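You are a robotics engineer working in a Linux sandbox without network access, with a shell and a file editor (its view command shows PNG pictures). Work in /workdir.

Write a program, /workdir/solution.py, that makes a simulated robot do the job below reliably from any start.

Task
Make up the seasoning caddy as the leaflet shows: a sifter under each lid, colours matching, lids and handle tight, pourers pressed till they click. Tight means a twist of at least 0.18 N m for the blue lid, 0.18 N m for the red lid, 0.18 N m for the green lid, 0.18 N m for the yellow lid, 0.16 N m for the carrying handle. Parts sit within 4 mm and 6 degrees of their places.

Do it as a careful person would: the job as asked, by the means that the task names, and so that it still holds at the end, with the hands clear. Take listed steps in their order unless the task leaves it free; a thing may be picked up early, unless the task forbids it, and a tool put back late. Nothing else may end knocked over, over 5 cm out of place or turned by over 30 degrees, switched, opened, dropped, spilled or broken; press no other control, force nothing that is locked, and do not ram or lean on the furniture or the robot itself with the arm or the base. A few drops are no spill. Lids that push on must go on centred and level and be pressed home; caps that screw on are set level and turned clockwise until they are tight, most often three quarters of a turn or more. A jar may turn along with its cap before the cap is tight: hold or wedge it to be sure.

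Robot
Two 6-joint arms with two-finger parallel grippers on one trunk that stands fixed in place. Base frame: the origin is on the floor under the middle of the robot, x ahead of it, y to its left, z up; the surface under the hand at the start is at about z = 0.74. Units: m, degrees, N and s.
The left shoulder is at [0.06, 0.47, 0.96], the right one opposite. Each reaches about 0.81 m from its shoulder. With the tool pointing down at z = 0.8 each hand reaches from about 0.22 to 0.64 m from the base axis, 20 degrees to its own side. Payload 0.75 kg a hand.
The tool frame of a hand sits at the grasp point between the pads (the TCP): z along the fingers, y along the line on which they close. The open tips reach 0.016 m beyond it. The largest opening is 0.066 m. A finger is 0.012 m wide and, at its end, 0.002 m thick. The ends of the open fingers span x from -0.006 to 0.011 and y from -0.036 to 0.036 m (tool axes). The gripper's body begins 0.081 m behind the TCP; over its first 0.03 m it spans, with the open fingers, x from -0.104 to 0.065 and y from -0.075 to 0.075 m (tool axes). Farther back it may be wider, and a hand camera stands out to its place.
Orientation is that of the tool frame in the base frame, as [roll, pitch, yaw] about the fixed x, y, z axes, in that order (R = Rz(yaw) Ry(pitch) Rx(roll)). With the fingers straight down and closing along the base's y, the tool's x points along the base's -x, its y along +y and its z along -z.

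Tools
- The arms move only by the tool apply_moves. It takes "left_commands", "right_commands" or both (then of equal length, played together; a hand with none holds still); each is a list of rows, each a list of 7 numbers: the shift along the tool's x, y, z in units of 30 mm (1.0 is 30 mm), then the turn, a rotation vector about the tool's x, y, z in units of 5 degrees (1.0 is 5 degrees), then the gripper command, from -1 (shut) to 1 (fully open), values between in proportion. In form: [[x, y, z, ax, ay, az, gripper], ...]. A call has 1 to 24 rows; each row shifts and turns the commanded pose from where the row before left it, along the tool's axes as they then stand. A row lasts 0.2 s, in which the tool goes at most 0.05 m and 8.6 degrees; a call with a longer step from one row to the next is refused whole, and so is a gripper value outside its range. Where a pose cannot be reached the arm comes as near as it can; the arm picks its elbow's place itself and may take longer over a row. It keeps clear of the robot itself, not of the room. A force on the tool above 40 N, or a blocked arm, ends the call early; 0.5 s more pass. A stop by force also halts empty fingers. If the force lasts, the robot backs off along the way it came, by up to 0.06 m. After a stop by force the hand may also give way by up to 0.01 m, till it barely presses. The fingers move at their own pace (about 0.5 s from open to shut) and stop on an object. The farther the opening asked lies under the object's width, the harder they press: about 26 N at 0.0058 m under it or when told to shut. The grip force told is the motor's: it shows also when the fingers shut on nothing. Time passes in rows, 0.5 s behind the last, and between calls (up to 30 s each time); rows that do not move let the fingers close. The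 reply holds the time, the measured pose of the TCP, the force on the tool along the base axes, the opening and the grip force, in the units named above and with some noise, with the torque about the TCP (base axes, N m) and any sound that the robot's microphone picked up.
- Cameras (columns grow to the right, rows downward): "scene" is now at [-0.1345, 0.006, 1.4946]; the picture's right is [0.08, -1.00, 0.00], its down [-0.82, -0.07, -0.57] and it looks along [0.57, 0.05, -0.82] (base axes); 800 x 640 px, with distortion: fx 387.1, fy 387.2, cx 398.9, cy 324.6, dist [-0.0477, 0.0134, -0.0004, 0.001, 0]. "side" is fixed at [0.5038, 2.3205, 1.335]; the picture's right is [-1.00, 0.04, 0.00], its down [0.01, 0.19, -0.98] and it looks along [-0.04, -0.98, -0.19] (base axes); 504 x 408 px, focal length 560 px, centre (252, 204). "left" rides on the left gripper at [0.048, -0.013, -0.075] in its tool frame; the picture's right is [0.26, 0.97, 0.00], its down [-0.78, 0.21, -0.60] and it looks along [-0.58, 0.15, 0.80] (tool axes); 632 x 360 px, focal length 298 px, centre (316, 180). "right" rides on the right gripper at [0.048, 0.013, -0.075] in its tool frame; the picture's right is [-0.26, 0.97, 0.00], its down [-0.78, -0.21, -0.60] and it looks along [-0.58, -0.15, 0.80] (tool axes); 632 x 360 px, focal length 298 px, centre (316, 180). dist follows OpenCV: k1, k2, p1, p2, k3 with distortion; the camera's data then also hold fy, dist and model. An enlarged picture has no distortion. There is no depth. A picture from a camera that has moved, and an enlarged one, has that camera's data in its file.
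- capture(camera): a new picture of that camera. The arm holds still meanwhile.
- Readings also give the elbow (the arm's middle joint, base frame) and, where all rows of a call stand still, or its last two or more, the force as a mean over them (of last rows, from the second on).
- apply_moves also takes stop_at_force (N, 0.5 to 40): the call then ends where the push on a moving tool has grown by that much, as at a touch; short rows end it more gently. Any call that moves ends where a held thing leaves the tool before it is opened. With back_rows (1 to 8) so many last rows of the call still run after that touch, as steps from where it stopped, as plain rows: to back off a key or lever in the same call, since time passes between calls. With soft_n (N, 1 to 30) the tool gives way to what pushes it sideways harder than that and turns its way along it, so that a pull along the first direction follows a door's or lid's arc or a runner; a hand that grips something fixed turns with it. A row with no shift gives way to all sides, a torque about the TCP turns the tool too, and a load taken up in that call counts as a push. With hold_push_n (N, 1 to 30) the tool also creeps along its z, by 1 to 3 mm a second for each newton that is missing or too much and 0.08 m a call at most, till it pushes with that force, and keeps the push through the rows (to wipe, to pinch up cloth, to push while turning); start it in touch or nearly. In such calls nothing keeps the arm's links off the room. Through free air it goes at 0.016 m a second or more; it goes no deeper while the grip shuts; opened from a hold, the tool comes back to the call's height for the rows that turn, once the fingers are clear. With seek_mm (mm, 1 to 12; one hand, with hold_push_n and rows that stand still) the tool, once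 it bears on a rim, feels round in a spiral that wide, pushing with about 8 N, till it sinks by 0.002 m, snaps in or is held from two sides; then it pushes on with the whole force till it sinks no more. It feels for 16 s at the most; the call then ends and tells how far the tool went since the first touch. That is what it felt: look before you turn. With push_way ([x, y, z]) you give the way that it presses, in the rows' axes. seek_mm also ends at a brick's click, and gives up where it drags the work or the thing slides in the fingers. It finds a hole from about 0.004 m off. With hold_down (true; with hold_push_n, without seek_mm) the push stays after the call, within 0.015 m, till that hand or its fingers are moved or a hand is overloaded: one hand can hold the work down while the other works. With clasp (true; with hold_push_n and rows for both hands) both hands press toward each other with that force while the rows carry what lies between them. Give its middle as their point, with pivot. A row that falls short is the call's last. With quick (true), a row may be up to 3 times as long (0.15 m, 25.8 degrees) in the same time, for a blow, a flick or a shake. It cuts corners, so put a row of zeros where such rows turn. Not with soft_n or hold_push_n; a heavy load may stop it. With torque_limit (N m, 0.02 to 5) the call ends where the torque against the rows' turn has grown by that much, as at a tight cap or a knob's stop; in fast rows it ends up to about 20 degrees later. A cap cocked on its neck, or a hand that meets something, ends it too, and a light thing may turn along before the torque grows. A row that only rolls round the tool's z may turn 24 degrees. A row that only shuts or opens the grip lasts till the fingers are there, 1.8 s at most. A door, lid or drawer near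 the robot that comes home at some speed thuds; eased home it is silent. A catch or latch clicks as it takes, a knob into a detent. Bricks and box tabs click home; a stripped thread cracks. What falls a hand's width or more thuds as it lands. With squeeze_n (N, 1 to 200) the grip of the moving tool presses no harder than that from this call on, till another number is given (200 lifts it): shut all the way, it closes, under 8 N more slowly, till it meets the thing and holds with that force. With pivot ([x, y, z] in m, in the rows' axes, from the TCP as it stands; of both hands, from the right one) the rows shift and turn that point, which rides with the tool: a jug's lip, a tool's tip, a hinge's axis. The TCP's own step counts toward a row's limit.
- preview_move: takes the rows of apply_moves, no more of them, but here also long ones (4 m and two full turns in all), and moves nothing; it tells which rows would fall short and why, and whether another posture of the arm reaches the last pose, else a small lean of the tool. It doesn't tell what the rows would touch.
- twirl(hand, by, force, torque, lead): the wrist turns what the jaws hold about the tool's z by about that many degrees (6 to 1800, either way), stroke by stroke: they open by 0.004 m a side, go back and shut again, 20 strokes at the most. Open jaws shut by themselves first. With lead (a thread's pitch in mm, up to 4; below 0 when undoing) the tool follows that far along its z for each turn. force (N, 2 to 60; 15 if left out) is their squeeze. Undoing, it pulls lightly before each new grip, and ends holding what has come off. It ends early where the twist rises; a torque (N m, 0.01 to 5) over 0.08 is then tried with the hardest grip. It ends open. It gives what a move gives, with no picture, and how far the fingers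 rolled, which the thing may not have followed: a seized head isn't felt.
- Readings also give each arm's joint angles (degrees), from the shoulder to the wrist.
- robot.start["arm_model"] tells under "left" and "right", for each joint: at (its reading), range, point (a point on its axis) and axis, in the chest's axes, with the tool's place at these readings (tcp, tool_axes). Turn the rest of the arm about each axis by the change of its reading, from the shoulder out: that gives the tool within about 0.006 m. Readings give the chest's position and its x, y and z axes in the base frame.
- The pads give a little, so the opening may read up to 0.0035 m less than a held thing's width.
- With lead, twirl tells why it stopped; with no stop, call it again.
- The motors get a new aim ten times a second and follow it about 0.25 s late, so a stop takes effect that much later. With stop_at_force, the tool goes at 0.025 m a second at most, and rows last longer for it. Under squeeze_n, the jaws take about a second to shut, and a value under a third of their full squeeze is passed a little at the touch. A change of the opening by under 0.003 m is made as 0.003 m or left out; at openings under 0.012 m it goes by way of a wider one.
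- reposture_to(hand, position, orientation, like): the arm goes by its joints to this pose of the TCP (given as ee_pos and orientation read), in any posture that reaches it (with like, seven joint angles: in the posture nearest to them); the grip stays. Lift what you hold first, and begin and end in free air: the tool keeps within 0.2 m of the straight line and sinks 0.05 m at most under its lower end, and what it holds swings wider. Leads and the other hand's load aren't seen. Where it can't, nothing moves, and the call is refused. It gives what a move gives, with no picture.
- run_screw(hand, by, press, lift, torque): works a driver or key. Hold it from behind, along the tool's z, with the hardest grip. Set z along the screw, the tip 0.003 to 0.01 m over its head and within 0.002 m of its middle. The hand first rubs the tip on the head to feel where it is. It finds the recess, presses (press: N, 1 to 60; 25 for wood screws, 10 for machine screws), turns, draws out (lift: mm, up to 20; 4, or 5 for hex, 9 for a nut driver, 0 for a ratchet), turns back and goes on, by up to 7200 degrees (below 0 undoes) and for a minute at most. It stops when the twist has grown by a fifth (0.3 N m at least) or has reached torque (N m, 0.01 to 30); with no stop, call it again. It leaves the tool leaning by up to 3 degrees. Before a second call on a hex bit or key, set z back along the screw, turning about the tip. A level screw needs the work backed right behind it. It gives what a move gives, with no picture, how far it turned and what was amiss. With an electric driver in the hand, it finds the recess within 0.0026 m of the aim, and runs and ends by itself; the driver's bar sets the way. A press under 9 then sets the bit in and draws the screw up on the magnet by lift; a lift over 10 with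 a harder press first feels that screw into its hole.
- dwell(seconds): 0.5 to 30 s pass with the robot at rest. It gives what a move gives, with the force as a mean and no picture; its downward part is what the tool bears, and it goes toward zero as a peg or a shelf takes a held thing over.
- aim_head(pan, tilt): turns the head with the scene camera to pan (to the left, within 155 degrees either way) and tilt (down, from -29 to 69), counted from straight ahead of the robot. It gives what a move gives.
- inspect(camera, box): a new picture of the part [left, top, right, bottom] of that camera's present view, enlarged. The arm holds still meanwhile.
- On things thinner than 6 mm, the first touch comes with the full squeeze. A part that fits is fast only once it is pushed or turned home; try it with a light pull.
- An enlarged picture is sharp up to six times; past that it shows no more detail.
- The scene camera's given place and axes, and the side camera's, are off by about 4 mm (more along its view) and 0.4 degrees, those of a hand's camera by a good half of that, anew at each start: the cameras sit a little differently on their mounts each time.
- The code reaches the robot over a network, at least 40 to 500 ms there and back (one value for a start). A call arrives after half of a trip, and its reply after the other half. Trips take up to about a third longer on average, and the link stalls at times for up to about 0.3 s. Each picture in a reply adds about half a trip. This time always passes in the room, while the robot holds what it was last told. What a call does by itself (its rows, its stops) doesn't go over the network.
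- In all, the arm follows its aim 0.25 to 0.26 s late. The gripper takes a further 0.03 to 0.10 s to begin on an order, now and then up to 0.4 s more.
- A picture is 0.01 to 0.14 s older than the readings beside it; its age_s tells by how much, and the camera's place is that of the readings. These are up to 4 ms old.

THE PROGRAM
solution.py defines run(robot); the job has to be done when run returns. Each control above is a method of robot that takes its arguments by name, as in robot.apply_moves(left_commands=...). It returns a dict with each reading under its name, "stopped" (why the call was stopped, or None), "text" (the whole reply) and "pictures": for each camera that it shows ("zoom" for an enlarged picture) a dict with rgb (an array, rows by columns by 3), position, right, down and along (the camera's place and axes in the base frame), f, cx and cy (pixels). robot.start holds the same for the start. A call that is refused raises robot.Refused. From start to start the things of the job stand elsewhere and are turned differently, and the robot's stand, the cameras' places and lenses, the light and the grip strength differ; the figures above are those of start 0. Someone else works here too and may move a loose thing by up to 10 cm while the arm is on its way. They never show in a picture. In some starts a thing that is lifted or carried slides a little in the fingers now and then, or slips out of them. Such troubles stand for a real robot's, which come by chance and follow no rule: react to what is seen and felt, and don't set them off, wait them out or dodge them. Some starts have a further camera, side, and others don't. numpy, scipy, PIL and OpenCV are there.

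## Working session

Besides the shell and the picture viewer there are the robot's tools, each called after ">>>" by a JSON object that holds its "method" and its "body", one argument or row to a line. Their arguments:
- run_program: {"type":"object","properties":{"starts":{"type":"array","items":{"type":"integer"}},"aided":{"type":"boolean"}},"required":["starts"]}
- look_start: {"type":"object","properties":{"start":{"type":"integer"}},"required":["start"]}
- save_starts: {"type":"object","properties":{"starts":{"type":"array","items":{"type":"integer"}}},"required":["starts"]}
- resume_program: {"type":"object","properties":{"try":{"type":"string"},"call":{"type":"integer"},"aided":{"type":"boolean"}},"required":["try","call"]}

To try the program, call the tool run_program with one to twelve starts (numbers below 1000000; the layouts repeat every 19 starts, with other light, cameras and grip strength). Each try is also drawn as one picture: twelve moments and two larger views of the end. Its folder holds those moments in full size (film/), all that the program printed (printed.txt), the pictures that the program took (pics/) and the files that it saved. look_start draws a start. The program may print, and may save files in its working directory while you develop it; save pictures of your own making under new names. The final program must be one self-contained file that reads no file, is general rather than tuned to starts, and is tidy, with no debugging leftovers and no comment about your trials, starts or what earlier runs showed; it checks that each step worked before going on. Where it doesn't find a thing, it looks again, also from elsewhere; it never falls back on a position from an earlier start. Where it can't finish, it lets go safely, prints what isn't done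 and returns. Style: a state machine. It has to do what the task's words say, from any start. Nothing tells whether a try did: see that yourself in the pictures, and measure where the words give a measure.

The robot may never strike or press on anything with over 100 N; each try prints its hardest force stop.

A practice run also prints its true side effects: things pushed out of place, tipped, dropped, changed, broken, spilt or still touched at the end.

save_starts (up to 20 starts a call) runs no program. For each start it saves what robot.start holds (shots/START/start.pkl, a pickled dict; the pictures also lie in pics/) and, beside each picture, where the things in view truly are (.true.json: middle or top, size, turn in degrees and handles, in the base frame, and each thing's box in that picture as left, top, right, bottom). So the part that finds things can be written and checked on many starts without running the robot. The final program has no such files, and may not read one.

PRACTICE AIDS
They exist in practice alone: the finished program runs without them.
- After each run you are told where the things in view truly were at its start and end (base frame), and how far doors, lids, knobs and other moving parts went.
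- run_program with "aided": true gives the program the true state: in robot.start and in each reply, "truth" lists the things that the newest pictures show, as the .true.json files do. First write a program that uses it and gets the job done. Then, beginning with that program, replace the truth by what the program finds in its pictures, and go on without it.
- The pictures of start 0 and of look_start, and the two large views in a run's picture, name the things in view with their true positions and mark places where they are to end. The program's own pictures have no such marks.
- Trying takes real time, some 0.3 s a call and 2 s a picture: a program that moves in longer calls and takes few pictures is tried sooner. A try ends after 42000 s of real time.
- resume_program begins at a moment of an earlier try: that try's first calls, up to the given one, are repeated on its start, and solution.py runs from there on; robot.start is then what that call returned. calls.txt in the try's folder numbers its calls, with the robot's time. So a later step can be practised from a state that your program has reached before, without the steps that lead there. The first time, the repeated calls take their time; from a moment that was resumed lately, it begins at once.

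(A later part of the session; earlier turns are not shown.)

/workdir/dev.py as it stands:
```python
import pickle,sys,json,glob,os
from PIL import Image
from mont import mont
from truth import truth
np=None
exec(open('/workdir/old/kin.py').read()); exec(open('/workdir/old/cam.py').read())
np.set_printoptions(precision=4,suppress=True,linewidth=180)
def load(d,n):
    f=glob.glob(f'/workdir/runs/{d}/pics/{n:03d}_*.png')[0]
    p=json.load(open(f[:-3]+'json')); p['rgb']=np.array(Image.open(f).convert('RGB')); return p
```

```bash
cd /workdir && cat src/30_view* src/40_caddy*
```

```text
# ---------------------------------------------------------------- pictures

class View:
    """A picture with its camera's place p and axes R (right, down, along)."""

    def __init__(self, picture, pose=None, gain=(1, 1, 1)):
        self.raw = np.asarray(picture["rgb"])
        self.rgb = self.raw.astype(np.float32) * np.float32(gain)
        self.size = np.array(self.raw.shape[1::-1])
        self.focal = np.array([picture["f"], picture.get("fy", picture["f"])], float)
        self.centre = np.array([picture["cx"], picture["cy"]], float) - 0.5
        self.dist = picture.get("dist")
        u, _, vt = np.linalg.svd(np.array([picture["right"], picture["down"], picture["along"]], float).T)
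        self.p, self.R = pose or (np.array(picture["position"], float), u @ vt)
        self.hidden = np.zeros(self.raw.shape[:2], np.float32)

    def moved(self, x, about):
        """The same picture, its camera turned by x[:3] about a point and shifted by x[3:]."""
        view, turn = copy.copy(self), rot(x[:3])
        view.p, view.R = about + turn @ (self.p - about) + x[3:], turn @ self.R
        return view

    def project(self, points):
        d = (np.asarray(points, float) - self.p) @ self.R
        n = d[..., :2] / np.maximum(d[..., 2:], 1e-3)
        if self.dist is not None:
            k1, k2, p1, p2, k3 = self.dist
            x, y = n[..., 0], n[..., 1]
            r2 = np.minimum(x * x + y * y, 4.0)
            g = 1 + r2 * (k1 + r2 * (k2 + r2 * k3))
            n = np.stack([x * g + 2 * p1 * x * y + p2 * (r2 + 2 * x * x),
                          y * g + 2 * p2 * x * y + p1 * (r2 + 2 * y * y)], -1)
        return n * self.focal + self.centre

    def ray(self, pixels):
        n = (np.asarray(pixels, float) - self.centre) / self.focal
        if self.dist is not None:
            n = cv2.undistortPoints(n.reshape(-1, 1, 2), np.eye(3), np.array(self.dist, float)).reshape(n.shape)
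        return np.concatenate([n, np.ones_like(n[..., :1])], -1) @ self.R.T

    def on_level(self, pixels, z):
        """The points at height z that these pixels show."""
        d = self.ray(pixels)
        return self.p + d * ((z - self.p[2]) / d[..., 2])[..., None]

    def scale(self, point):
        """Pixels to the metre at this point."""
        return self.focal[0] / max((point - self.p) @ self.R[:, 2], 0.02)

    def shows(self, pixels, margin=2):
        inside = np.all((pixels > margin) & (pixels < self.size - 1 - margin), -1)
        return inside & (sample(self.hidden, pixels) < 0.01)

    def without(self, parts):
        """The same view with these parts, and what lies behind them, marked as unseen."""
        view = copy.copy(self)
        view.hidden = self.hidden.copy()
        for part in parts:
            part.hide_in(view)
        return view

    def hide(self, points, grow=0):
        """Marks what lies behind the convex hull of these points as unseen."""
        points = points[(points - self.p) @ self.R[:, 2] > 0.01]
        if len(points) < 3:
            return
        pixels = np.clip(self.project(points), -5000, 5000).astype(np.int32)
        hull = cv2.convexHull(pixels)
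        cv2.fillConvexPoly(self.hidden, hull, 1.0)
        if grow:
            cv2.polylines(self.hidden, [hull], True, 1.0, 2 * int(grow) + 1)


def sample(image, pixels):
    """The image's values at these pixels, interpolated."""
    pixels = np.asarray(pixels, np.float32)
    shape = pixels.shape[:-1]
    count = int(np.prod(shape))
    flat = np.zeros((-(-max(count, 1) // 1024) * 1024, 2), np.float32)
    flat[:count] = pixels.reshape(-1, 2)
    out = cv2.remap(image, flat.reshape(-1, 1024, 2), None, cv2.INTER_LINEAR, borderMode=cv2.BORDER_REPLICATE)
    return out.reshape(len(flat), -1)[:count].reshape(shape + image.shape[2:])


def blur(image, sigma):
    return cv2.GaussianBlur(image, (0, 0), sigma)


def chroma(rgb):
    """Colour apart from brightness: red against green, and yellow against blue."""
    r, g, b = np.moveaxis(np.asarray(rgb, np.float32), -1, 0)
    total = r + g + b + 30
    return np.stack([(r - g) / total, (0.5 * (r + g) - b) / total], -1)


def level_grid(low, high, z, cell):
    """Points of a level rectangle, x down its rows and y along them."""
    x, y = np.meshgrid(np.arange(low[0], high[0], cell), np.arange(low[1], high[1], cell), indexing="ij")
    return np.stack([x, y, np.full_like(x, z)], -1)


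def edge_normals(view, points, inward, along):
    """Unit steps in the picture across edges that run along `along`, to the side of inward."""
    start = view.project(points)
    normal = unit(view.project(points + 1e-4 * along) - start)[:, ::-1] * [1, -1]
    return normal * np.where(np.sum((view.project(points + 1e-4 * inward) - start) * normal, 1) < 0, -1, 1)[:, None]


def trace(view, points, inward, along, reach, colour):
    """Looks for an edge across each point, within reach pixels.

    The edges run along `along`, and inward points to the side that has this colour.
    Returns the pixels found, the edges' normals, which points found an edge and which were in sight.
    """
    start, normal = view.project(points), edge_normals(view, points, inward, along)
    tangent = normal[:, ::-1] * [1, -1]
    steps = np.arange(-np.ceil(reach) - 3, np.ceil(reach) + 3.01, 0.5)
    grid = start[:, None] + normal[:, None] * steps[:, None]
    colours = sum(sample(view.rgb, grid + k * tangent[:, None]) for k in (-1.5, -0.5, 0.5, 1.5)) / 4
    colours = cv2.GaussianBlur(colours, (7, 1), 1.2, sigmaY=0.01)
    slope = norm(colours[:, 6:-4] - colours[:, 4:-6])
    steps = steps[5:-5]
    score = slope * np.exp(-0.5 * (steps / reach) ** 2) * outline_rating(colour, colours[:, 10:], colours[:, :-10])
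    score[:, [0, -1]] = 0
    score[:, 1:-1] *= (slope[:, 1:-1] >= slope[:, 2:]) & (slope[:, 1:-1] >= slope[:, :-2])
    rows, best = np.arange(len(points)), np.clip(score.argmax(1), 1, len(steps) - 2)
    a, b, c = (slope[rows, best + k] for k in (-1, 0, 1))
    shift = np.clip(0.25 * (a - c) / np.minimum(a - 2 * b + c, -1e-6), -0.25, 0.25)
    found = start + normal * (steps[best] + shift)[:, None]
    seen = view.shows(start) & view.shows(found + 2 * normal) & view.shows(found - 2 * normal)
    return found, normal, seen & (score[rows, best] > 2.5), seen


def misfit(view, points, found, normal):
    """How many pixels each point lies off the edge that was found for it."""
    return np.sum((view.project(points) - found) * normal, 1)


# ---------------------------------------------------------------- colours and outlines

# Each paint with the faintest tint and the leeway in hue, in degrees, that are taken for it.
Paint = namedtuple("Paint", "rgb faintest leeway")
PAINT = {"blue": Paint((55, 95, 170), 0.06, 26), "red": Paint((180, 55, 50), 0.08, 15),
         "green": Paint((70, 135, 75), 0.04, 40), "yellow": Paint((210, 175, 55), 0.09, 13),
         "orange": Paint((200, 110, 45), 0.11, 13), "wood": Paint((160, 125, 75), 0.06, 13)}
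BAMBOO = np.array([165.0, 143.0, 111.0])
ROOM_GREY = np.array([112.0, 115.0, 118.0])
# The contrast that is put down for an edge out of sight.
UNSEEN = 0.25


def likeness(rgb, colour):
    """How much these pixels look like a colour, from 0 to 1."""
    tint, light = chroma(rgb), np.mean(rgb, -1)
    if colour != "bamboo" and colour not in PAINT:
        grey = np.clip((0.1 - norm(tint)) / 0.04, 0, 1)
        return np.float32(grey * np.clip((95 - light) / 30, 0, 1) if colour == "black" else grey)
    own = chroma(BAMBOO if colour == "bamboo" else PAINT[colour].rgb)
    along, across = tint @ unit(own), tint @ unit(own[::-1] * [1, -1])
    if colour == "bamboo":
        # In the shade the wood's tint grows stronger.
        off = along - norm(own)
        return np.float32(np.exp(-0.5 * np.hypot(off / np.where(off > 0, 0.06, 0.04), across / 0.035) ** 3))
    strength = np.clip(along / PAINT[colour].faintest - 1, 0, 1)
    return np.float32(strength * np.exp(-0.5 * (np.arctan2(across, along) / (PAINT[colour].leeway * DEG)) ** 4))


def outline_rating(colour, inner, outer):
    """How well the colours on both sides of an edge suit the outline of a piece of this colour."""
    own = likeness(inner, colour)
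    if colour in PAINT:
        return own * (1.15 - likeness(outer, colour))
    if colour == "white":
        return own * (np.min(inner, -1) > np.min(outer, -1))
    if colour == "black":
        return own * (np.mean(inner, -1) < np.mean(outer, -1))
    if colour == "steel":
        return 0.6 + 0.4 * own
    if colour == "cream":
        yellower = np.clip((chroma(inner) - chroma(outer))[..., 1] / 0.02, 0, 1)
        return own * (yellower + (np.mean(inner, -1) > np.mean(outer, -1))) / 2
    return own


class Outlined:
    """A thing that is made out by its edges.

    Its edges(eye) lists what an eye sees of them, as (points, way into the piece, way along the edge, colour).
    """

    def trace(self, view, reach):
        """Its edge points that a view shows, with the pixels and normals found, and how many were in sight."""
        results, seen = [(np.zeros((0, 3)), np.zeros((0, 2)), np.zeros((0, 2)))], 0
        for points, inward, along, colour in self.edges(view.p):
            found, normal, good, in_sight = trace(view, points, inward, along, reach, colour)
            results.append((points[good], found[good], normal[good]))
            seen += in_sight.sum()
        return (*(np.concatenate(column) for column in zip(*results)), seen)

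    def in_sight(self, view):
        """How many of its edge points lie where a view could show them."""
        return sum(view.shows(view.project(group[0])).sum() for group in self.edges(view.p))

    def plainness(self, view):
        """How plainly a view shows its outline just where it is (0 to 1)."""
        return self.contrast(view, np.zeros((1, 3)), min(0.0015, 2.5 / view.scale(self.p)))[0]

    def clarity(self, view):
        """Like plainness, but for just those of its edges that are in sight."""
        count = sum(len(group[0]) for group in self.edges(view.p))
        return UNSEEN + (self.plainness(view) - UNSEEN) * count / (self.in_sight(view) + 8)

    def match(self, view):
        """How surely a view shows it just here (0 to 1): by its plainness, and by the share of edges found in place."""
        slack = max(1.2, 0.0007 * view.scale(self.p))
        points, found, normal, seen = self.trace(view, slack + 1)
        return (self.plainness(view) + np.sum(np.abs(misfit(view, points, found, normal)) < slack) / (seen + 8)) / 2

    def contrast(self, view, shifts, width, stride=1):
        """How plainly a view shows its outline, this wide, with the thing moved by each of these shifts (0 to 1)."""
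        total, count = np.zeros(len(shifts)), 0
        for *group, colour in self.edges(view.p):
            points, inward, along = (column[::stride] for column in group)
            pixels = view.project(points + shifts[:, None])
            across = max(1.5, width * view.scale(points[0])) * edge_normals(view, points, inward, along)
            inner, outer = (sample(view.rgb, pixels + way * across) for way in (1, -1))
            plain = np.minimum(norm(inner - outer) / 35, 1) * np.minimum(outline_rating(colour, inner, outer), 1)
            total += np.where(view.shows(pixels), plain, UNSEEN).sum(1)
            count += len(points)
        return total / max(count, 1)


def search(view, poses, reach, step, stride=1, plane=np.eye(3)):
    """The best match in a view among these poses of a thing, and its contrast.

    Each pose is shifted within reach along the first two axes of plane.
    """
    reach = np.broadcast_to(reach, 2)
    shifts = level_grid(-reach, reach + 1e-6, 0, step).reshape(-1, 3) @ plane.T
    scores = np.array([pose.contrast(view, shifts, 0.8 * step, stride) for pose in poses])
    k, j = np.unravel_index(scores.argmax(), scores.shape)
    return poses[k].shifted(shifts[j]), scores[k, j]


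# ---------------------------------------------------------------- the caddy and its surroundings

TOP = 0.765
WELL_DEPTH = 0.013
WELLS = {"blue": (-0.108, -0.038, 0.0242), "red": (-0.036, -0.038, 0.0242), "green": (0.036, -0.038, 0.0242),
         "yellow": (0.108, -0.038, 0.0242), "black": (-0.108, 0.038, 0.0232), "orange": (0.108, 0.038, 0.0232),
         "steel": (0.05, 0.04, 0.0162)}
SITES = {name: well[:2] for name, well in WELLS.items()} | {"stud": (-0.012, 0.030)}
TRAY_FLOOR, RIM = 0.744, 0.003
LEAFLET_SLOPE = rot_y(30 * DEG) @ UP


def straight_edge(start, end, inward, step):
    """Points along an edge short of its ends, each with the way inward and the way along."""
    start, end = np.array(start, float), np.array(end, float)
    shares = np.linspace(0, 1, int(norm(end - start) / step) + 1)[1:-1]
    return [(start + s * (end - start), inward, unit(end - start)) for s in shares]


def rectangle_edges(half, step):
    corners = np.array([[1, 1, 0], [-1, 1, 0], [-1, -1, 0], [1, -1, 0]]) * [*half, 0]
    return [row for a, b in zip(corners, np.roll(corners, -1, 0)) for row in straight_edge(a, b, unit(-a - b), step)]


class Board(Outlined):
    """A flat-sided thing on the table: its place, at its own height LEVEL, and its turn."""

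    def __init__(self, x, y, yaw):
        self.state = np.array([x, y, yaw], float)
        self.p, self.yaw, self.R = np.array([x, y, self.LEVEL]), yaw, rot_z(yaw)

    def at(self, x, y, z=0.0):
        return self.p + self.R @ [x, y, z]

    def place(self, points):
        return self.p + points @ self.R.T

    def local(self, points):
        return (points - self.p) @ self.R

    def shifted(self, shift):
        return type(self)(*(self.p + shift)[:2], self.yaw)

    def outside(self, points):
        """How far points lie outside its rectangle, seen from above."""
        return np.max(np.abs(self.local(points)[..., :2]) - self.HALF, -1)

    def edges(self, eye):
        points, inward, along = np.array(self.EDGES).transpose(1, 0, 2) @ self.R.T
        return [(self.p + points, inward, along, self.COLOUR)]


class Caddy(Board):
    LEVEL, HALF, COLOUR = TOP, np.array([0.15, 0.075]), "bamboo"
    EDGES = rectangle_edges(HALF, 0.005) + [(r * out + [x, y, 0], out, np.cross(out, UP)) for x, y, r in WELLS.values()
                                            for out in heading(np.arange(0, 360, 10) * DEG)]

    def site(self, name, height=0.0):
        """The point over a well or the stud at this height above the wells' floors."""
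        return self.at(*SITES[name], height - WELL_DEPTH)

    def colour(self, view):
        """The colour of its wood in the raw picture."""
        points, inward = self.edges(view.p)[0][:2]
        pixels = view.project(points + 0.005 * inward)
        return np.median(sample(view.raw, pixels[view.shows(pixels)]), 0)


class Tray(Board):
    LEVEL, HALF, COLOUR = 0.751, np.array([0.14, 0.13]), "cream"
    # Its near side shows down to the foot of the wall.
    EDGES = [(point - 0.007 * UP * (inward[0] > 0.5), inward, along) for point, inward, along in rectangle_edges(HALF, 0.014)]


class Leaflet(Board):
    """The leaflet's stand, placed by the middle of its foot."""
    LEVEL, COLOUR, WIDTH, LENGTH = TABLE, "white", 0.42, 0.297
    EDGES = straight_edge((0, -WIDTH / 2, 0.002), (0, WIDTH / 2, 0.002), LEAFLET_SLOPE, 0.02)
    for y in (-WIDTH / 2, WIDTH / 2):
        EDGES += straight_edge((0, y, 0), LENGTH * LEAFLET_SLOPE + (0, y, 0), (0, -np.sign(y), 0), 0.02)


class TableEdge(Board):
    LEVEL, COLOUR = TABLE, "white"
    EDGES = straight_edge((0, -0.4, 0), (0, 0.4, 0), (1, 0, 0), 0.015)


def search_caddy(view, around, reach, yaws):
    """The pose at which the caddy's pattern best matches the wood in a view, and how well (0 to 1)."""
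    cell, half = 0.004, 44
    span = reach + half * cell
    grid = level_grid(around[:2] - span, around[:2] + span, TOP, cell)
    pixels = view.project(grid)
    smooth = blur(view.rgb, max(0.7, 0.3 * cell * view.scale(at_height(around, TOP))))
    image = np.float32((2 * likeness(sample(smooth, pixels), "bamboo") - 1) * view.shows(pixels))
    offsets = level_grid([-half * cell] * 2, [(half + 0.5) * cell] * 2, 0, cell)
    best = (-1.0, None)
    for yaw in yaws:
        local = (offsets @ rot_z(yaw))[..., :2]
        outside = np.max(np.abs(local) - Caddy.HALF, -1)
        in_well = np.any([norm(local - [x, y]) < r for x, y, r in WELLS.values()], 0)
        pattern = np.float32(np.where(in_well, -1.0, np.where(outside < 0, 1.0, -0.5 * (outside < 0.02))))
        scores = cv2.matchTemplate(image, pattern, cv2.TM_CCORR) / np.abs(pattern).sum()
        i, j = np.unravel_index(scores.argmax(), scores.shape)
        if scores[i, j] > best[0]:
            best = (scores[i, j], Caddy(*grid[i + half, j + half, :2], yaw))
    return best[1], best[0]


def fit_board(view, board, reaches=(0.004, 0.002, 0.001)):
    """Fits a board's pose to its edges in a view. Returns it, and the share of its edges in sight that fit."""
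    for reach in reaches:
        pixels = max(2.0, reach * view.scale(board.p))
        points, found, normal, seen = board.trace(view, pixels)
        local, start, kind = board.local(points), board.state, type(board)

        def residual(x):
            return misfit(view, kind(*x).place(local), found, normal), (x - start) / [0.01, 0.01, 0.1]
        board = kind(*gauss_newton(residual, start, 2, max(0.5, pixels / 5))[0])
    fitting = np.abs(residual(board.state)[0]) < max(1.2, 0.0012 * view.scale(board.p))
    return board, fitting.sum() / max(seen, len(board.EDGES) / 7)


def register(view, caddy, reaches=(0.008, 0.006, 0.004, 0.002, 0.001, 0.001)):
    """Moves a view's camera till it sees the caddy where that stands. Returns it, its edges and their share."""
    first = view
    x = np.zeros(6)
    for reach in reaches:
        pixels = max(2.0, reach * view.scale(caddy.p))
        points, found, normal, seen = caddy.trace(view, pixels)

        def residual(x):
            return misfit(first.moved(x, caddy.p), points, found, normal), x / ([0.1] * 3 + [0.03] * 3)
        x = gauss_newton(residual, x, 2, max(0.4, pixels / 6))[0]
        view = first.moved(x, caddy.p)
    good = np.abs(residual(x)[0]) < 0.9
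    return view, (points[good], found[good], normal[good]), good.sum() / max(seen, 60)
```

```bash
cd /workdir && cat src/45_parts*; cat exp/dev.py exp/full.py; cat lg.sh res.sh build.py
```

```text
# ---------------------------------------------------------------- parts

def profile(*corners):
    """The outline of a turned piece from its foot up, given as (radius, height) in mm."""
    return 0.001 * np.array(corners, float).T


# The room that each kind of part takes up.
BULK = {
    "jar": profile((23, 0), (23, 52), (18.5, 56), (18.5, 70)),
    "cruet": profile((22.2, 0), (22.2, 72), (12, 90), (12, 104)),
    "holder": profile((15, 0), (15, 61)),
    "sifter": profile((18.7, 0), (18.7, 10)),
    "lid": profile((23.3, 0), (23.3, 22.6)),
    "pourer": profile((6.8, 0), (6.8, 10.1), (12.9, 10.2), (12.9, 20), (10.9, 22), (3.7, 22.1), (2.4, 39.9)),
    "handle": profile((7, 0), (7, 117.9), (9, 118), (17, 124), (17, 142), (13, 146)),
    "sleeve": profile((11.5, 0), (11.5, 23)),
    "stud": profile((11, 0), (11, 2), (4, 2.1), (4, 17)),
}
# The pieces of it that a camera makes out, with their colour (None: the part's own).
LOOKS = {
    "jar": [(None, profile((23, 19.4), (23, 45.2)))],
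    "cruet": [(None, profile((22.2, 23.3), (22.2, 50.5)))],
    "holder": [("steel", profile((14.7, 0), (14.7, 57))), ("steel", profile((12.9, 60.5), (0, 60.5))),
               ("black", profile((2.8, 61), (0, 61)))],
    "sifter": [(None, profile((18.5, 9.8), (0, 9.8))), ("steel", profile((0, 0), (18.7, 0), (18.7, 9.8), (0, 9.8)))],
    "lid": [(None, profile((0, 0), (23.3, 0), (23.3, 22.6), (0, 22.6))), ("steel", profile((22.8, 22.6), (0, 22.6)))],
    "pourer": [(None, profile((0, 0), (6, 0), (6.8, 1.5), (6.8, 10.2), (12.9, 10.2), (12.9, 20), (10.9, 22), (0, 22))),
               ("steel", profile((3.7, 22), (2.4, 39.9), (0, 39.9))), ("steel", profile((12.9, 20), (10.9, 22), (0, 22))),
               ("steel", profile((0, 0), (6, 0), (6.8, 1.5), (6.8, 10.2)))],
    "handle": [(None, profile((9, 118), (17, 124), (17, 142), (13, 146), (0, 146))),
               ("steel", profile((0, 0), (7, 0), (7, 118))), ("steel", profile((13, 146), (0, 146)))],
}
# The kinds that may rest on their sides.
LYING = ("pourer", "handle")
# The contrast from which a part counts as seen, and from which it does in the hand.
PLAIN, FAINT = 0.42, 0.36
# The match from which a part counts as found; grey ones have more look-alikes.
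SURE = {"jar": 0.55, "cruet": 0.56, "lid": 0.55, "handle": 0.55, "holder": 0.62, "pourer": 0.66, "sifter": 0.7}


class Part(Outlined):
    """A turned part: where the middle of its foot is, and its axis from there to its top."""

    def __init__(self, kind, colour, p=(0, 0, 0), axis=UP):
        self.kind, self.colour = kind, colour
        self.p, self.axis = np.array(p, float), unit(axis)
        self.radius, self.height = BULK[kind].max(1)

    def __str__(self):
        return self.kind if self.colour in ("steel", "white", "wood") else f"{self.colour} {self.kind}"

    @property
    def middle(self):
        return self.at(self.height / 2)

    @property
    def mark(self):
        """The middle of the piece by which it is best made out."""
        return self.at(LOOKS[self.kind][0][1][1].mean())

    @property
    def upright(self):
        return self.axis[2] > 0.7

    def at(self, height):
        return self.p + height * self.axis

    def posed(self, p, axis=UP, height=0.0):
        """The same part with this axis, and with the point at this height on it at p."""
        return Part(self.kind, self.colour, p - height * unit(axis), axis)

    def shifted(self, shift):
        return self.posed(self.p + shift, self.axis)

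    def turned(self, R, height):
        """The same part turned about the point at this height on its axis."""
        return self.posed(self.at(height), R @ self.axis, height)

    def righted(self):
        """The same part turned upright about its mark."""
        return self.posed(self.mark, UP, norm(self.mark - self.p))

    def into(self, p, R):
        """The same part in the frame at p with the axes R."""
        return self.posed((self.p - p) @ R, self.axis @ R)

    def out_of(self, p, R):
        """The same part, which is given in the frame at p with the axes R, in the base frame."""
        return self.posed(p + R @ self.p, R @ self.axis)

    def holds(self, points, shape, margin=0.0):
        """Whether points lie within a profile of the part, grown by a margin."""
        d = points - self.p
        z = d @ self.axis
        r = np.sqrt(np.maximum(np.sum(d * d, -1) - z * z, 0))
        return (r < np.interp(z, shape[1], shape[0]) + margin) & (z > shape[1, 0] - margin) & (z < shape[1, -1] + margin)

    def rings(self, step=1.0, count=16):
        """Rings of points on its surface, at each corner of its bulk and at most a step apart."""
        radii, heights = BULK[self.kind]
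        z = np.union1d(heights, np.arange(0, self.height, step))
        ring = heading(np.arange(count) * 2 * np.pi / count) @ between(UP, self.axis).T
        return self.p + z[:, None, None] * self.axis + np.interp(z, heights, radii)[:, None, None] * ring

    def hide_in(self, view, grow=3):
        rings = self.rings()
        for pair in zip(rings, rings[1:]):
            view.hide(np.vstack(pair), grow)

    def edges(self, eye):
        sight = eye - self.p
        height = sight @ self.axis
        u = unit(sight - height * self.axis)
        v, away = np.cross(self.axis, u), max(sight @ u, 1e-6)
        groups = []
        for colour, shape in LOOKS[self.kind]:
            rows = []
            r, z = shape
            dr, dz = unit(np.diff(shape).T).T
            for k in np.nonzero(r)[0]:
                angles = np.linspace(0, 2 * np.pi, int(12 + 1700 * r[k]), endpoint=False)
                out = np.outer(np.cos(angles), u) + np.outer(np.sin(angles), v)
                # A rim shows as an outline where just one of the faces that meet there faces the eye.
                below, above = ((dz[j] * (away * np.cos(angles) - r[k]) - dr[j] * (height - z[k])) / norm(sight)
                                if 0 <= j < len(dr) else -np.ones_like(angles) for j in (k - 1, k))
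                least = 0.01 if 0 < k < len(dr) else 0.15
                for j, way, shown in ((k - 1, -1, (below > least) & (above < 0)), (k, 1, (above > least) & (below < 0))):
                    rows += [(self.at(z[k]) + r[k] * o, way * (dr[j] * o + dz[j] * self.axis), np.cross(self.axis, o))
                             for o in out[shown]]
            for k in np.nonzero(dz > 0.1)[0]:
                slope = dr[k] / dz[k]
                c = (r[k] + slope * (height - z[k])) / away
                for o in [c * u + side * np.sqrt(1 - c * c) * v for side in (1, -1)] if abs(c) < 1 else []:
                    rows += [(self.at(z[k] + h) + (r[k] + slope * h) * o, -o, dr[k] * o + dz[k] * self.axis)
                             for h in np.arange(0.001, z[k + 1] - z[k], 0.0025 * norm(sight) / away)]
            if not rows:
                continue
            points, inward, along = np.array(rows).transpose(1, 0, 2)
            shown = np.ones(len(points), bool)
            if self.kind in LYING:
                to_eye = unit(eye - points)
                outward = unit(np.cross(to_eye, along))
                outward *= -np.sign(np.sum(outward * inward, 1))[:, None]
                run = np.arange(-0.04, 0.04, 0.001)
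                rays = (points + 0.0008 * outward)[:, None] + to_eye[:, None] * run[:, None]
                shown = ~np.any(self.holds(rays, shape) | self.holds(rays, BULK[self.kind]) & (run > 0), 1)
            if shown.any():
                groups.append((points[shown], inward[shown], along[shown], colour or self.colour))
        return groups


def width_at(part, height):
    return 2 * np.interp(height, *BULK[part.kind][::-1])


def fit_part(views, part, shift, lean, reaches=(0.003, 0.002, 0.001, 0.001)):
    """Fits a part's pose to its edges in some views.

    The columns of shift and lean span how far its middle is expected to be off and turned.
    Returns the part as fitted, and the share of its edges in sight that fit.
    """
    first, x = part, np.zeros(6)

    def moved(x):
        return first.posed(first.middle + shift @ x[:3], rot(lean @ x[3:]) @ first.axis, first.height / 2)

    for reach in reaches:
        sizes = [max(2.0, reach * view.scale(first.middle)) for view in views]
        traces = [part.trace(view, size) for view, size in zip(views, sizes)]

        def residual(x):
            now = moved(x)
            turn = between(part.axis, now.axis)
            return np.concatenate([misfit(view, now.p + (t[0] - part.p) @ turn.T, *t[1:3]) * min(1.0, 3 / size)
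                                   for view, t, size in zip(views, traces, sizes)]), x
        x = gauss_newton(residual, x, 2, 0.6)[0]
        fitting = np.sum(np.abs(residual(x)[0]) < 1.2)
        part = moved(x)
    return part, fitting / max(sum(t[3] for t in traces), 25)


def resting_poses(part, point, yaws):
    """Ways in which a part may rest with its thickest place over a point of the floor."""
    if part.kind == "pourer":
        return [part.posed(point + part.radius * UP, heading(yaw), 0.015) for yaw in yaws] + [part.posed(point)]
    if part.kind == "handle":
        return [part.posed(point + part.radius * UP, heading(yaw) + 0.04 * UP, 0.133) for yaw in yaws]
    return [part.posed(point)]


def fit_resting(views, part, reaches=(0.003, 0.002, 0.001, 0.001)):
    """Fits the pose of a part that is known to rest on a floor."""
    if not part.upright:
        lean = np.stack([5 * DEG * UP, 3 * DEG * np.cross(part.axis, UP), 0 * UP], 1)
        return fit_part(views, part, np.diag([0.004, 0.004, 0.001]), lean, reaches)
    return fit_part(views, part, np.diag([0.004, 0.004, 0.0003]), np.zeros((3, 3)), reaches)


def refine_resting(view, part, reach, turns):
    """A resting part fitted to a view, within reach of this pose and, if it lies, turned by one of these angles."""
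    starts, fits = [part], []
    if part.kind == "pourer" and not part.upright:
        # A pourer may rest tipped onto its spout or its plug, or be propped up by a tray's rim.
        starts = [part.posed(part.at(0.015), heading(bearing(part.axis)) + np.tan(tip * DEG) * UP, 0.015)
                  for tip in (0, -13, 13, -28, 31)]
    for start in starts:
        poses = [start] if start.upright else [start.turned(rot_z(turn), norm(start.mark - start.p)) for turn in turns]
        fits.append(fit_resting([view], search(view, poses, reach, 0.0015)[0])[0])
    return likeliest(view, fits)


def likeliest(view, poses):
    """Of some resting poses of a part, the one for which a view bears out most edges; a tipped one needs more."""
    def evidence(pose):
        return (pose.match(view) - 0.55) * pose.in_sight(view) - (0 if pose.upright else 15 * abs(pose.axis[2]))
    return max(filter(None, poses), key=evidence, default=None)


def find_resting(view, part, floor):
    """The pose that a view bears out best for a part that rests on one of these floor points; or None."""
    centre = floor.mean(0)
    shifts = floor - centre
    yaws = np.arange(0, 360, 6 if part.kind == "handle" else 20) * DEG
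    poses = resting_poses(part, centre, yaws)
    scores = np.zeros((len(poses), len(shifts)))
    colour = blur(likeness(view.rgb, part.colour) * (1 - view.hidden), 0.002 * view.scale(centre))
    for k, pose in enumerate(poses):
        points, inward = pose.edges(view.p)[0][:2]
        likely = sample(colour, view.project((points + 0.003 * inward)[::6] + shifts[:, None])).mean(1) > 0.2
        if likely.any():
            scores[k, likely] = pose.contrast(view, shifts[likely], 0.0025, 3)
    fits, least = [], 0.6 * scores.max()
    while len(fits) < 8 and scores.max() > least:
        k, j = np.unravel_index(scores.argmax(), scores.shape)
        fits.append(refine_resting(view, poses[k].shifted(shifts[j]), 0.003, yaws[1] * np.array([-0.5, 0, 0.5])))
        similar = [pose.axis @ poses[k].axis > np.cos(25 * DEG) for pose in poses]
        scores[np.ix_(similar, norm(shifts - shifts[j]) < 0.008)] = 0
    return likeliest(view, fits)
import pickle, time, sys, types, os, glob
from PIL import Image
np.set_printoptions(precision=2,suppress=True,linewidth=200)
class Proxy:
    def __init__(s,robot): s.attach(robot); s.n=0; s.start=dict(robot.start); s.t=0
    def attach(s,robot): s.__dict__['robot']=robot; s.Refused=robot.Refused
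    def __getstate__(s): return dict(n=s.n,t=s.t,start={k:v for k,v in s.start.items() if k!='pictures'})
    def __setstate__(s,d): s.__dict__.update(d)
    def __getattr__(s,name):
        f=getattr(s.__dict__['robot'],name)
        def call(**k):
            s.n+=1; r=f(**k); s.last=r; s.t=r.get('t',s.t)
            odd=[l for l in r['text'].split('\n') if l and not l.startswith(('left','right','t:','chest','head','truth','mean','stops so far'))] if name in('apply_moves','dwell') else []
            if odd: log('TEXT',str(odd)[:300])
            return r
        return call
def _register():
    m=types.ModuleType(__name__); m.__dict__.update(globals()); sys.modules[__name__]=m
_LOG=open('dev.log','a') if 'runs' in os.getcwd() else sys.stdout
JOB=[None]
def log(*a): print('[%d %.0fs]'%(JOB[0].robot.n,JOB[0].robot.t) if JOB[0] else '',*a,file=_LOG,flush=True)
def checkpoint(job,name=''):
    _register(); keep=[h.sightings for h in job.hands]
    for h in job.hands: h.sightings=[]
    pickle.dump(job,open(f'ck_{job.robot.n}.pkl','wb')); log('checkpoint',name)
    for h,k in zip(job.hands,keep): h.sightings=k
def restore(robot,run,n):
    _register(); job=pickle.load(open(glob.glob(f'/workdir/runs/{run}*/ck_{n}.pkl')[0],'rb')); job.robot.attach(robot); JOB[0]=job
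    return job
def dump(name,obj):
    _register(); pickle.dump(obj,open(name+'.pkl','wb'))
def truth_now(job,*names):
    T=job.robot.capture(camera='scene').get('truth') or []
    for t in T:
        if any(n in t['name'] for n in names): log('   truth',t['name'],t['centre'],t['yaw'],t['tilt'])
def shot(tag,v,*parts):
    im=np.ascontiguousarray(np.clip(v.rgb*(1-.35*v.hidden[...,None]),0,255).astype(np.uint8))
    for p in parts:
        for g in p.edges(v.p):
            for u in v.project(g[0]):
                if np.all(np.abs(u)<5000): cv2.circle(im,(int(round(u[0])),int(round(u[1]))),1,(255,0,255),-1)
    cv2.putText(im,'%d %s'%(JOB[0].robot.n,tag),(5,20),0,.6,(255,255,0),2)
    Image.fromarray(im).save('v_%04d_%s.jpg'%(JOB[0].robot.n,tag),quality=88)
def keep(tag,v,**k):
    v2=copy.copy(v); gain=v.rgb.reshape(-1,3).sum(0)/v.raw.reshape(-1,3).sum(0); v2.rgb=None; v2.hidden=np.packbits(v.hidden>0); v2.raw=cv2.imencode('.png',v.raw)[1]
    dump('k_%04d_%s'%(JOB[0].robot.n,tag),dict(view=v2,gain=gain,**k))
def _wrap(owner,name,after):
    if 'runs' not in os.getcwd(): return
    f=owner[name] if isinstance(owner,dict) else getattr(owner,name)
    def g(*a,**k):
        before=after(None,*a,pre=True)
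        try: r=f(*a,**k)
        except Trouble as e: after(e,*a,pre=before); raise
        after(r,*a,pre=before); return r
    g.__name__=name
    if isinstance(owner,dict): owner[name]=g
    else: setattr(owner,name,g)
NAMES={'jar':dict(blue='salt',red='chilli',green='pepper',yellow='cumin'),'cruet':dict(black='soy',orange='vinegar')}
def true_off(part):
    T=JOB[0].robot.last.get('truth') or []
    T=[t for t in T if part.kind in t['name'] and (part.kind not in('jar','cruet','lid','pourer') or NAMES.get(part.kind,{}).get(part.colour,part.colour) in t['name'])]
    if not T: return ''
    t=min(T,key=lambda t:norm(t['centre']-part.middle)); return 'TRUE-est %s tilt %s/%.0f'%(np.round((t['centre']-part.middle)*1e3,1),t['tilt'],np.arccos(part.axis[2])/DEG)+(' %s %s'%(t.get('size'),t.get('foot_top_z')) if part.kind=='handle' else '')
def _see_load(r,h,v,pre):
    if pre is True:
        if 'runs' in os.getcwd(): keep('load',v,held=h.held,pose=h.pose(),grasp=h.grasp,width=h.width)
        return h.held
    log('  load',h.held,'shift',(h.held.p-pre.p)*1e3,'axis',(h.held.axis-pre.axis)/DEG,'clar %.2f'%h.carried().clarity(v),'w %.1f'%(h.width*1e3),'ang %.0f'%(h.grasp.angle/DEG),true_off(h.carried()),'' if r is True else r); shot('load',v,h.carried())
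def _refind(r,w,v,part,reach,pre):
    if pre is True: return 0
    if v.size[0]==632:
        log('  refind',part,*((((r.middle-part.middle)*1e3),'turn %.0f'%(angle_between(r.axis,part.axis)/DEG),'plain %.2f'%r.plainness(v.without(w.before(r,v.p))),true_off(r)) if r else ('NONE',))); shot('refind',v,r or part)
    elif r is None: log('  scene lost',part,part.p)
def _follow(r,w,v,*a,pre):
    if pre is True: return w.caddy
    d=(w.caddy.state-pre.state)*[1e3,1e3,1/DEG]
    if not r or np.abs(d).max()>1 or v.size[0]!=632: log('  caddy','hand' if v.size[0]==632 else 'scene',r,d,w.caddy.state*[1e3,1e3,1/DEG])
    if not r: shot('nocaddy',v.without([*w.parts(),*(a[0] if a else [])]),w.caddy)
LASTVIEW=[None]
_look0=Hand.look
def _look(h): LASTVIEW[0]=_look0(h); return LASTVIEW[0]
Hand.look=_look
def _seated(r,job,st,pre):
    if pre is True: return 0
    part=job.target(); v=LASTVIEW[0]; ok=isinstance(r,Part)
    log('  seated',part,st.hand.name[0]+'%.0f'%(st.grasp.angle/DEG),*(((r.p-part.p)*1e3,r.axis[:2]/DEG,'plain %.2f'%r.plainness(v.without(job.world.before(r,v.p))),true_off(r)) if ok else (r,))); shot('seated',v,r if ok else part)
def _move(r,h,p,*a,pre):
    if pre is True: return 0
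    if VERBOSE: log('    move',h.name,'err',(h.pose()[0]-p)*1e3,'F',h.force,('foot z %.1f'%((h.carried().p[2]-TOP+WELL_DEPTH)*1e3)) if h.held else '')
VERBOSE=True
_wrap(Hand,'see_load',_see_load); _wrap(globals(),'refind',_refind); _wrap(globals(),'follow_caddy',_follow); _wrap(Job,'see_seated',_seated); _wrap(Hand,'move',_move)
def drive(job,state,until=lambda job,state:False):
    while state and not until(job,state):
        name=state.__name__
        if name in('fetch','place','screw','press','tighten','recover','finish','relay','search'): checkpoint(job,name+' '+job.doing())
        t0=time.process_time()
        try: state=state()
        except (Trouble,job.robot.Refused) as trouble:
            log('TROUBLE',name,job.doing(),trouble); print(f'{job.doing()}: {trouble}'); job.failures[len(job.steps)]+=1; state=job.recover
    return state
def begin(robot):
    job=Job(Proxy(robot)); JOB[0]=job; return job
def only(job,*keys): job.steps=[(p,s) for p,s in ASSEMBLY if (p.kind,s) in keys or p.kind in keys]
_follow0=Arm.follow
def _follow_logged(self,qs,force=(0,0,0),torque=(0,0,0),free=True,**k):
    q0,aim0,play=self.q.copy(),self.aim.copy(),self.play.copy()
    r=_follow0(self,qs,force,torque,free,**k)
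    if 'runs' in os.getcwd():
        with open('follow.pkl','ab') as f: pickle.dump(dict(n=self.robot.n,hand=self.name,q0=q0,aim0=aim0,play=play,qs=np.array(qs),q=self.q,aim=self.aim,free=free,force=force,held=self.held and self.held.kind,F=self.force,T=self.torque,stop=r),f)
    return r
Arm.follow=_follow_logged
VERBOSE=False
_turn0=Job.turn
def _turn(self,run,cap,push,feel):
    log('  turn',run[0].hand.name,'tilt %.0f'%(run[0].grasp.angle/DEG),'x%d'%len(run),'open %.0f'%(run[0].opening*1e3),'to go %.1f'%(self.to_go(cap)*1e3),push)
    return _turn0(self,run,cap,push,feel)
Job.turn=_turn
_ease0=Hand.ease
def _ease(h):
    log('    ease Fz',h.force[2],'twists',np.array(TW)); TW.clear(); _ease0(h)
Hand.ease=_ease
def run(robot):
    job=begin(robot); drive(job,job.set_up)
TW=[]; _twist0=Hand.twist
def _twist(h): TW.append(_twist0(h)); return TW[-1]
Hand.twist=_twist
#!/bin/bash
# lg.sh RUN FROM TO : dev log between calls
awk -v a=${2:-0} -v b=${3:-99999} '{n=substr($1,2)+0} n>=a && n<=b' runs/$1*/dev.log | grep -v 'move ' | cut -c1-${4:-170}
#!/bin/bash
# res.sh RUN CALL STATE : build a solution that resumes
cat > exp/resume.py <<F
VERBOSE=${4:-False}
def run(robot):
    job=restore(robot,'$1',$2); drive(job,job.$3)
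F
python3 build.py exp/dev.py exp/full.py exp/resume.py
import sys,glob
src=''.join(open(f).read() for f in sorted(glob.glob('/workdir/src/*.py')))
for f in sys.argv[1:]: src+='\n\n'+open(f).read()
open('/workdir/solution.py','w').write(src.rstrip()+'\n')
compile(src,'solution.py','exec')
```

```bash
cd /workdir && ./lg.sh 045_start61 255 330 200; ls runs/045_start61 | grep -E "v_02[6-9]|v_030|ck_2"
```

```text
[255 500s]   load sifter shift [ 2.83 -0.17  3.16] axis [-0.47  0.55  0.18] clar 0.90 w 35.8 ang 20 TRUE-est [-5.3 -8.2  0.9] tilt 1/1 False
[257 502s]   load sifter shift [ 0.14  0.02 -0.25] axis [-0.32  0.17  0.13] clar 0.90 w 35.8 ang 20 TRUE-est [-4.8 -7.8  0.1] tilt 0/1 True
[259 504s]   load sifter shift [-0.05  0.    0.09] axis [ 0.1   0.1  -0.04] clar 0.90 w 35.8 ang 20 TRUE-est [-4.7 -7.6  0.4] tilt 1/0 True
[262 508s]     ease Fz 10.8 twists []
[267 512s]   seated sifter r20 [ 0.9   0.21 -0.03] [-0.02  0.33] plain 0.99 TRUE-est [-4.5 -7.8  0. ] tilt 0/0
[272 522s]   caddy scene True [-0.09  0.11 -0.05] [393.71  78.56 354.46]
[272 522s] checkpoint fetch blue lid
[275 532s]   refind blue lid [ 0.33 -0.34  0.01] turn 0 plain 0.72 TRUE-est [-6.4 -8.2 -0.5] tilt 0/0
[281 540s] checkpoint place blue lid
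[283 543s]   load blue lid shift [-0.22 -0.33 -0.58] axis [ 0.66 -0.62  0.01] clar 0.64 w 45.4 ang 0 TRUE-est [-4.9 -5.9 -0.6] tilt 1/1 True
[285 545s]   load blue lid shift [-0.17  0.15  0.24] axis [ 0.23 -0.42  0.01] clar 0.65 w 45.4 ang 0 TRUE-est [-4.9 -4.9 -0.5] tilt 1/1 True
[291 552s]   load blue lid shift [ 2.88 -0.23 -1.05] axis [-18.01   1.59   2.46] clar 0.76 w 45.6 ang 0 TRUE-est [-5.4 -6.   0.5] tilt 19/18 False
[298 560s]   load blue lid shift [ 0.95 -0.28 -0.11] axis [-8.18  1.06  3.22] clar 0.76 w 45.4 ang 0 TRUE-est [-5.4 -5.7  0.8] tilt 10/9 False
[306 569s]   load blue lid shift [ 1.8   0.26 -2.31] axis [-12.57  -0.23   8.25] clar 0.73 w 45.2 ang 0 TRUE-est [-5.6 -4.8  0.1] tilt 15/14 False
[306 569s] TROUBLE place blue lid the right hand cannot reach
[306 569s] checkpoint recover blue lid
[307 570s]     ease Fz 2.8 twists []
[309 572s] TROUBLE recover blue lid no free way for the right hand
[309 572s] checkpoint recover blue lid
[310 574s]     ease Fz -5.0 twists []
[312 576s] TROUBLE recover blue lid no free way for the right hand
[312 576s] checkpoint recover blue lid
[313 577s]     ease Fz -6.1 twists []
[315 579s] TROUBLE recover blue lid no free way for the right hand
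[315 579s] checkpoint recover blue lid
[316 580s]     ease Fz -5.3 twists []
[318 582s] TROUBLE recover blue lid no free way for the right hand
[318 582s] checkpoint recover blue lid
[318 582s]     ease Fz -5.5 twists []
[320 584s] TROUBLE recover blue lid no free way for the right hand
[320 584s] checkpoint recover blue lid
[320 584s]     ease Fz -7.0 twists []
[322 587s] TROUBLE recover blue lid no free way for the right hand
[322 587s] checkpoint recover blue lid
[322 587s]     ease Fz -9.2 twists []
[323 588s] TROUBLE recover blue lid no free way for the right hand
[323 588s] checkpoint recover blue lid
[323 588s]     ease Fz -9.3 twists []
[324 589s] TROUBLE recover blue lid no free way for the right hand
[324 589s] checkpoint recover blue lid
[326 597s]     ease Fz 2.6 twists []
ck_204.pkl
ck_222.pkl
ck_230.pkl
ck_245.pkl
ck_253.pkl
ck_272.pkl
ck_281.pkl
v_0267_seated.jpg
v_0275_refind.jpg
v_0283_load.jpg
v_0285_load.jpg
v_0291_load.jpg
v_0298_load.jpg
v_0306_load.jpg
```

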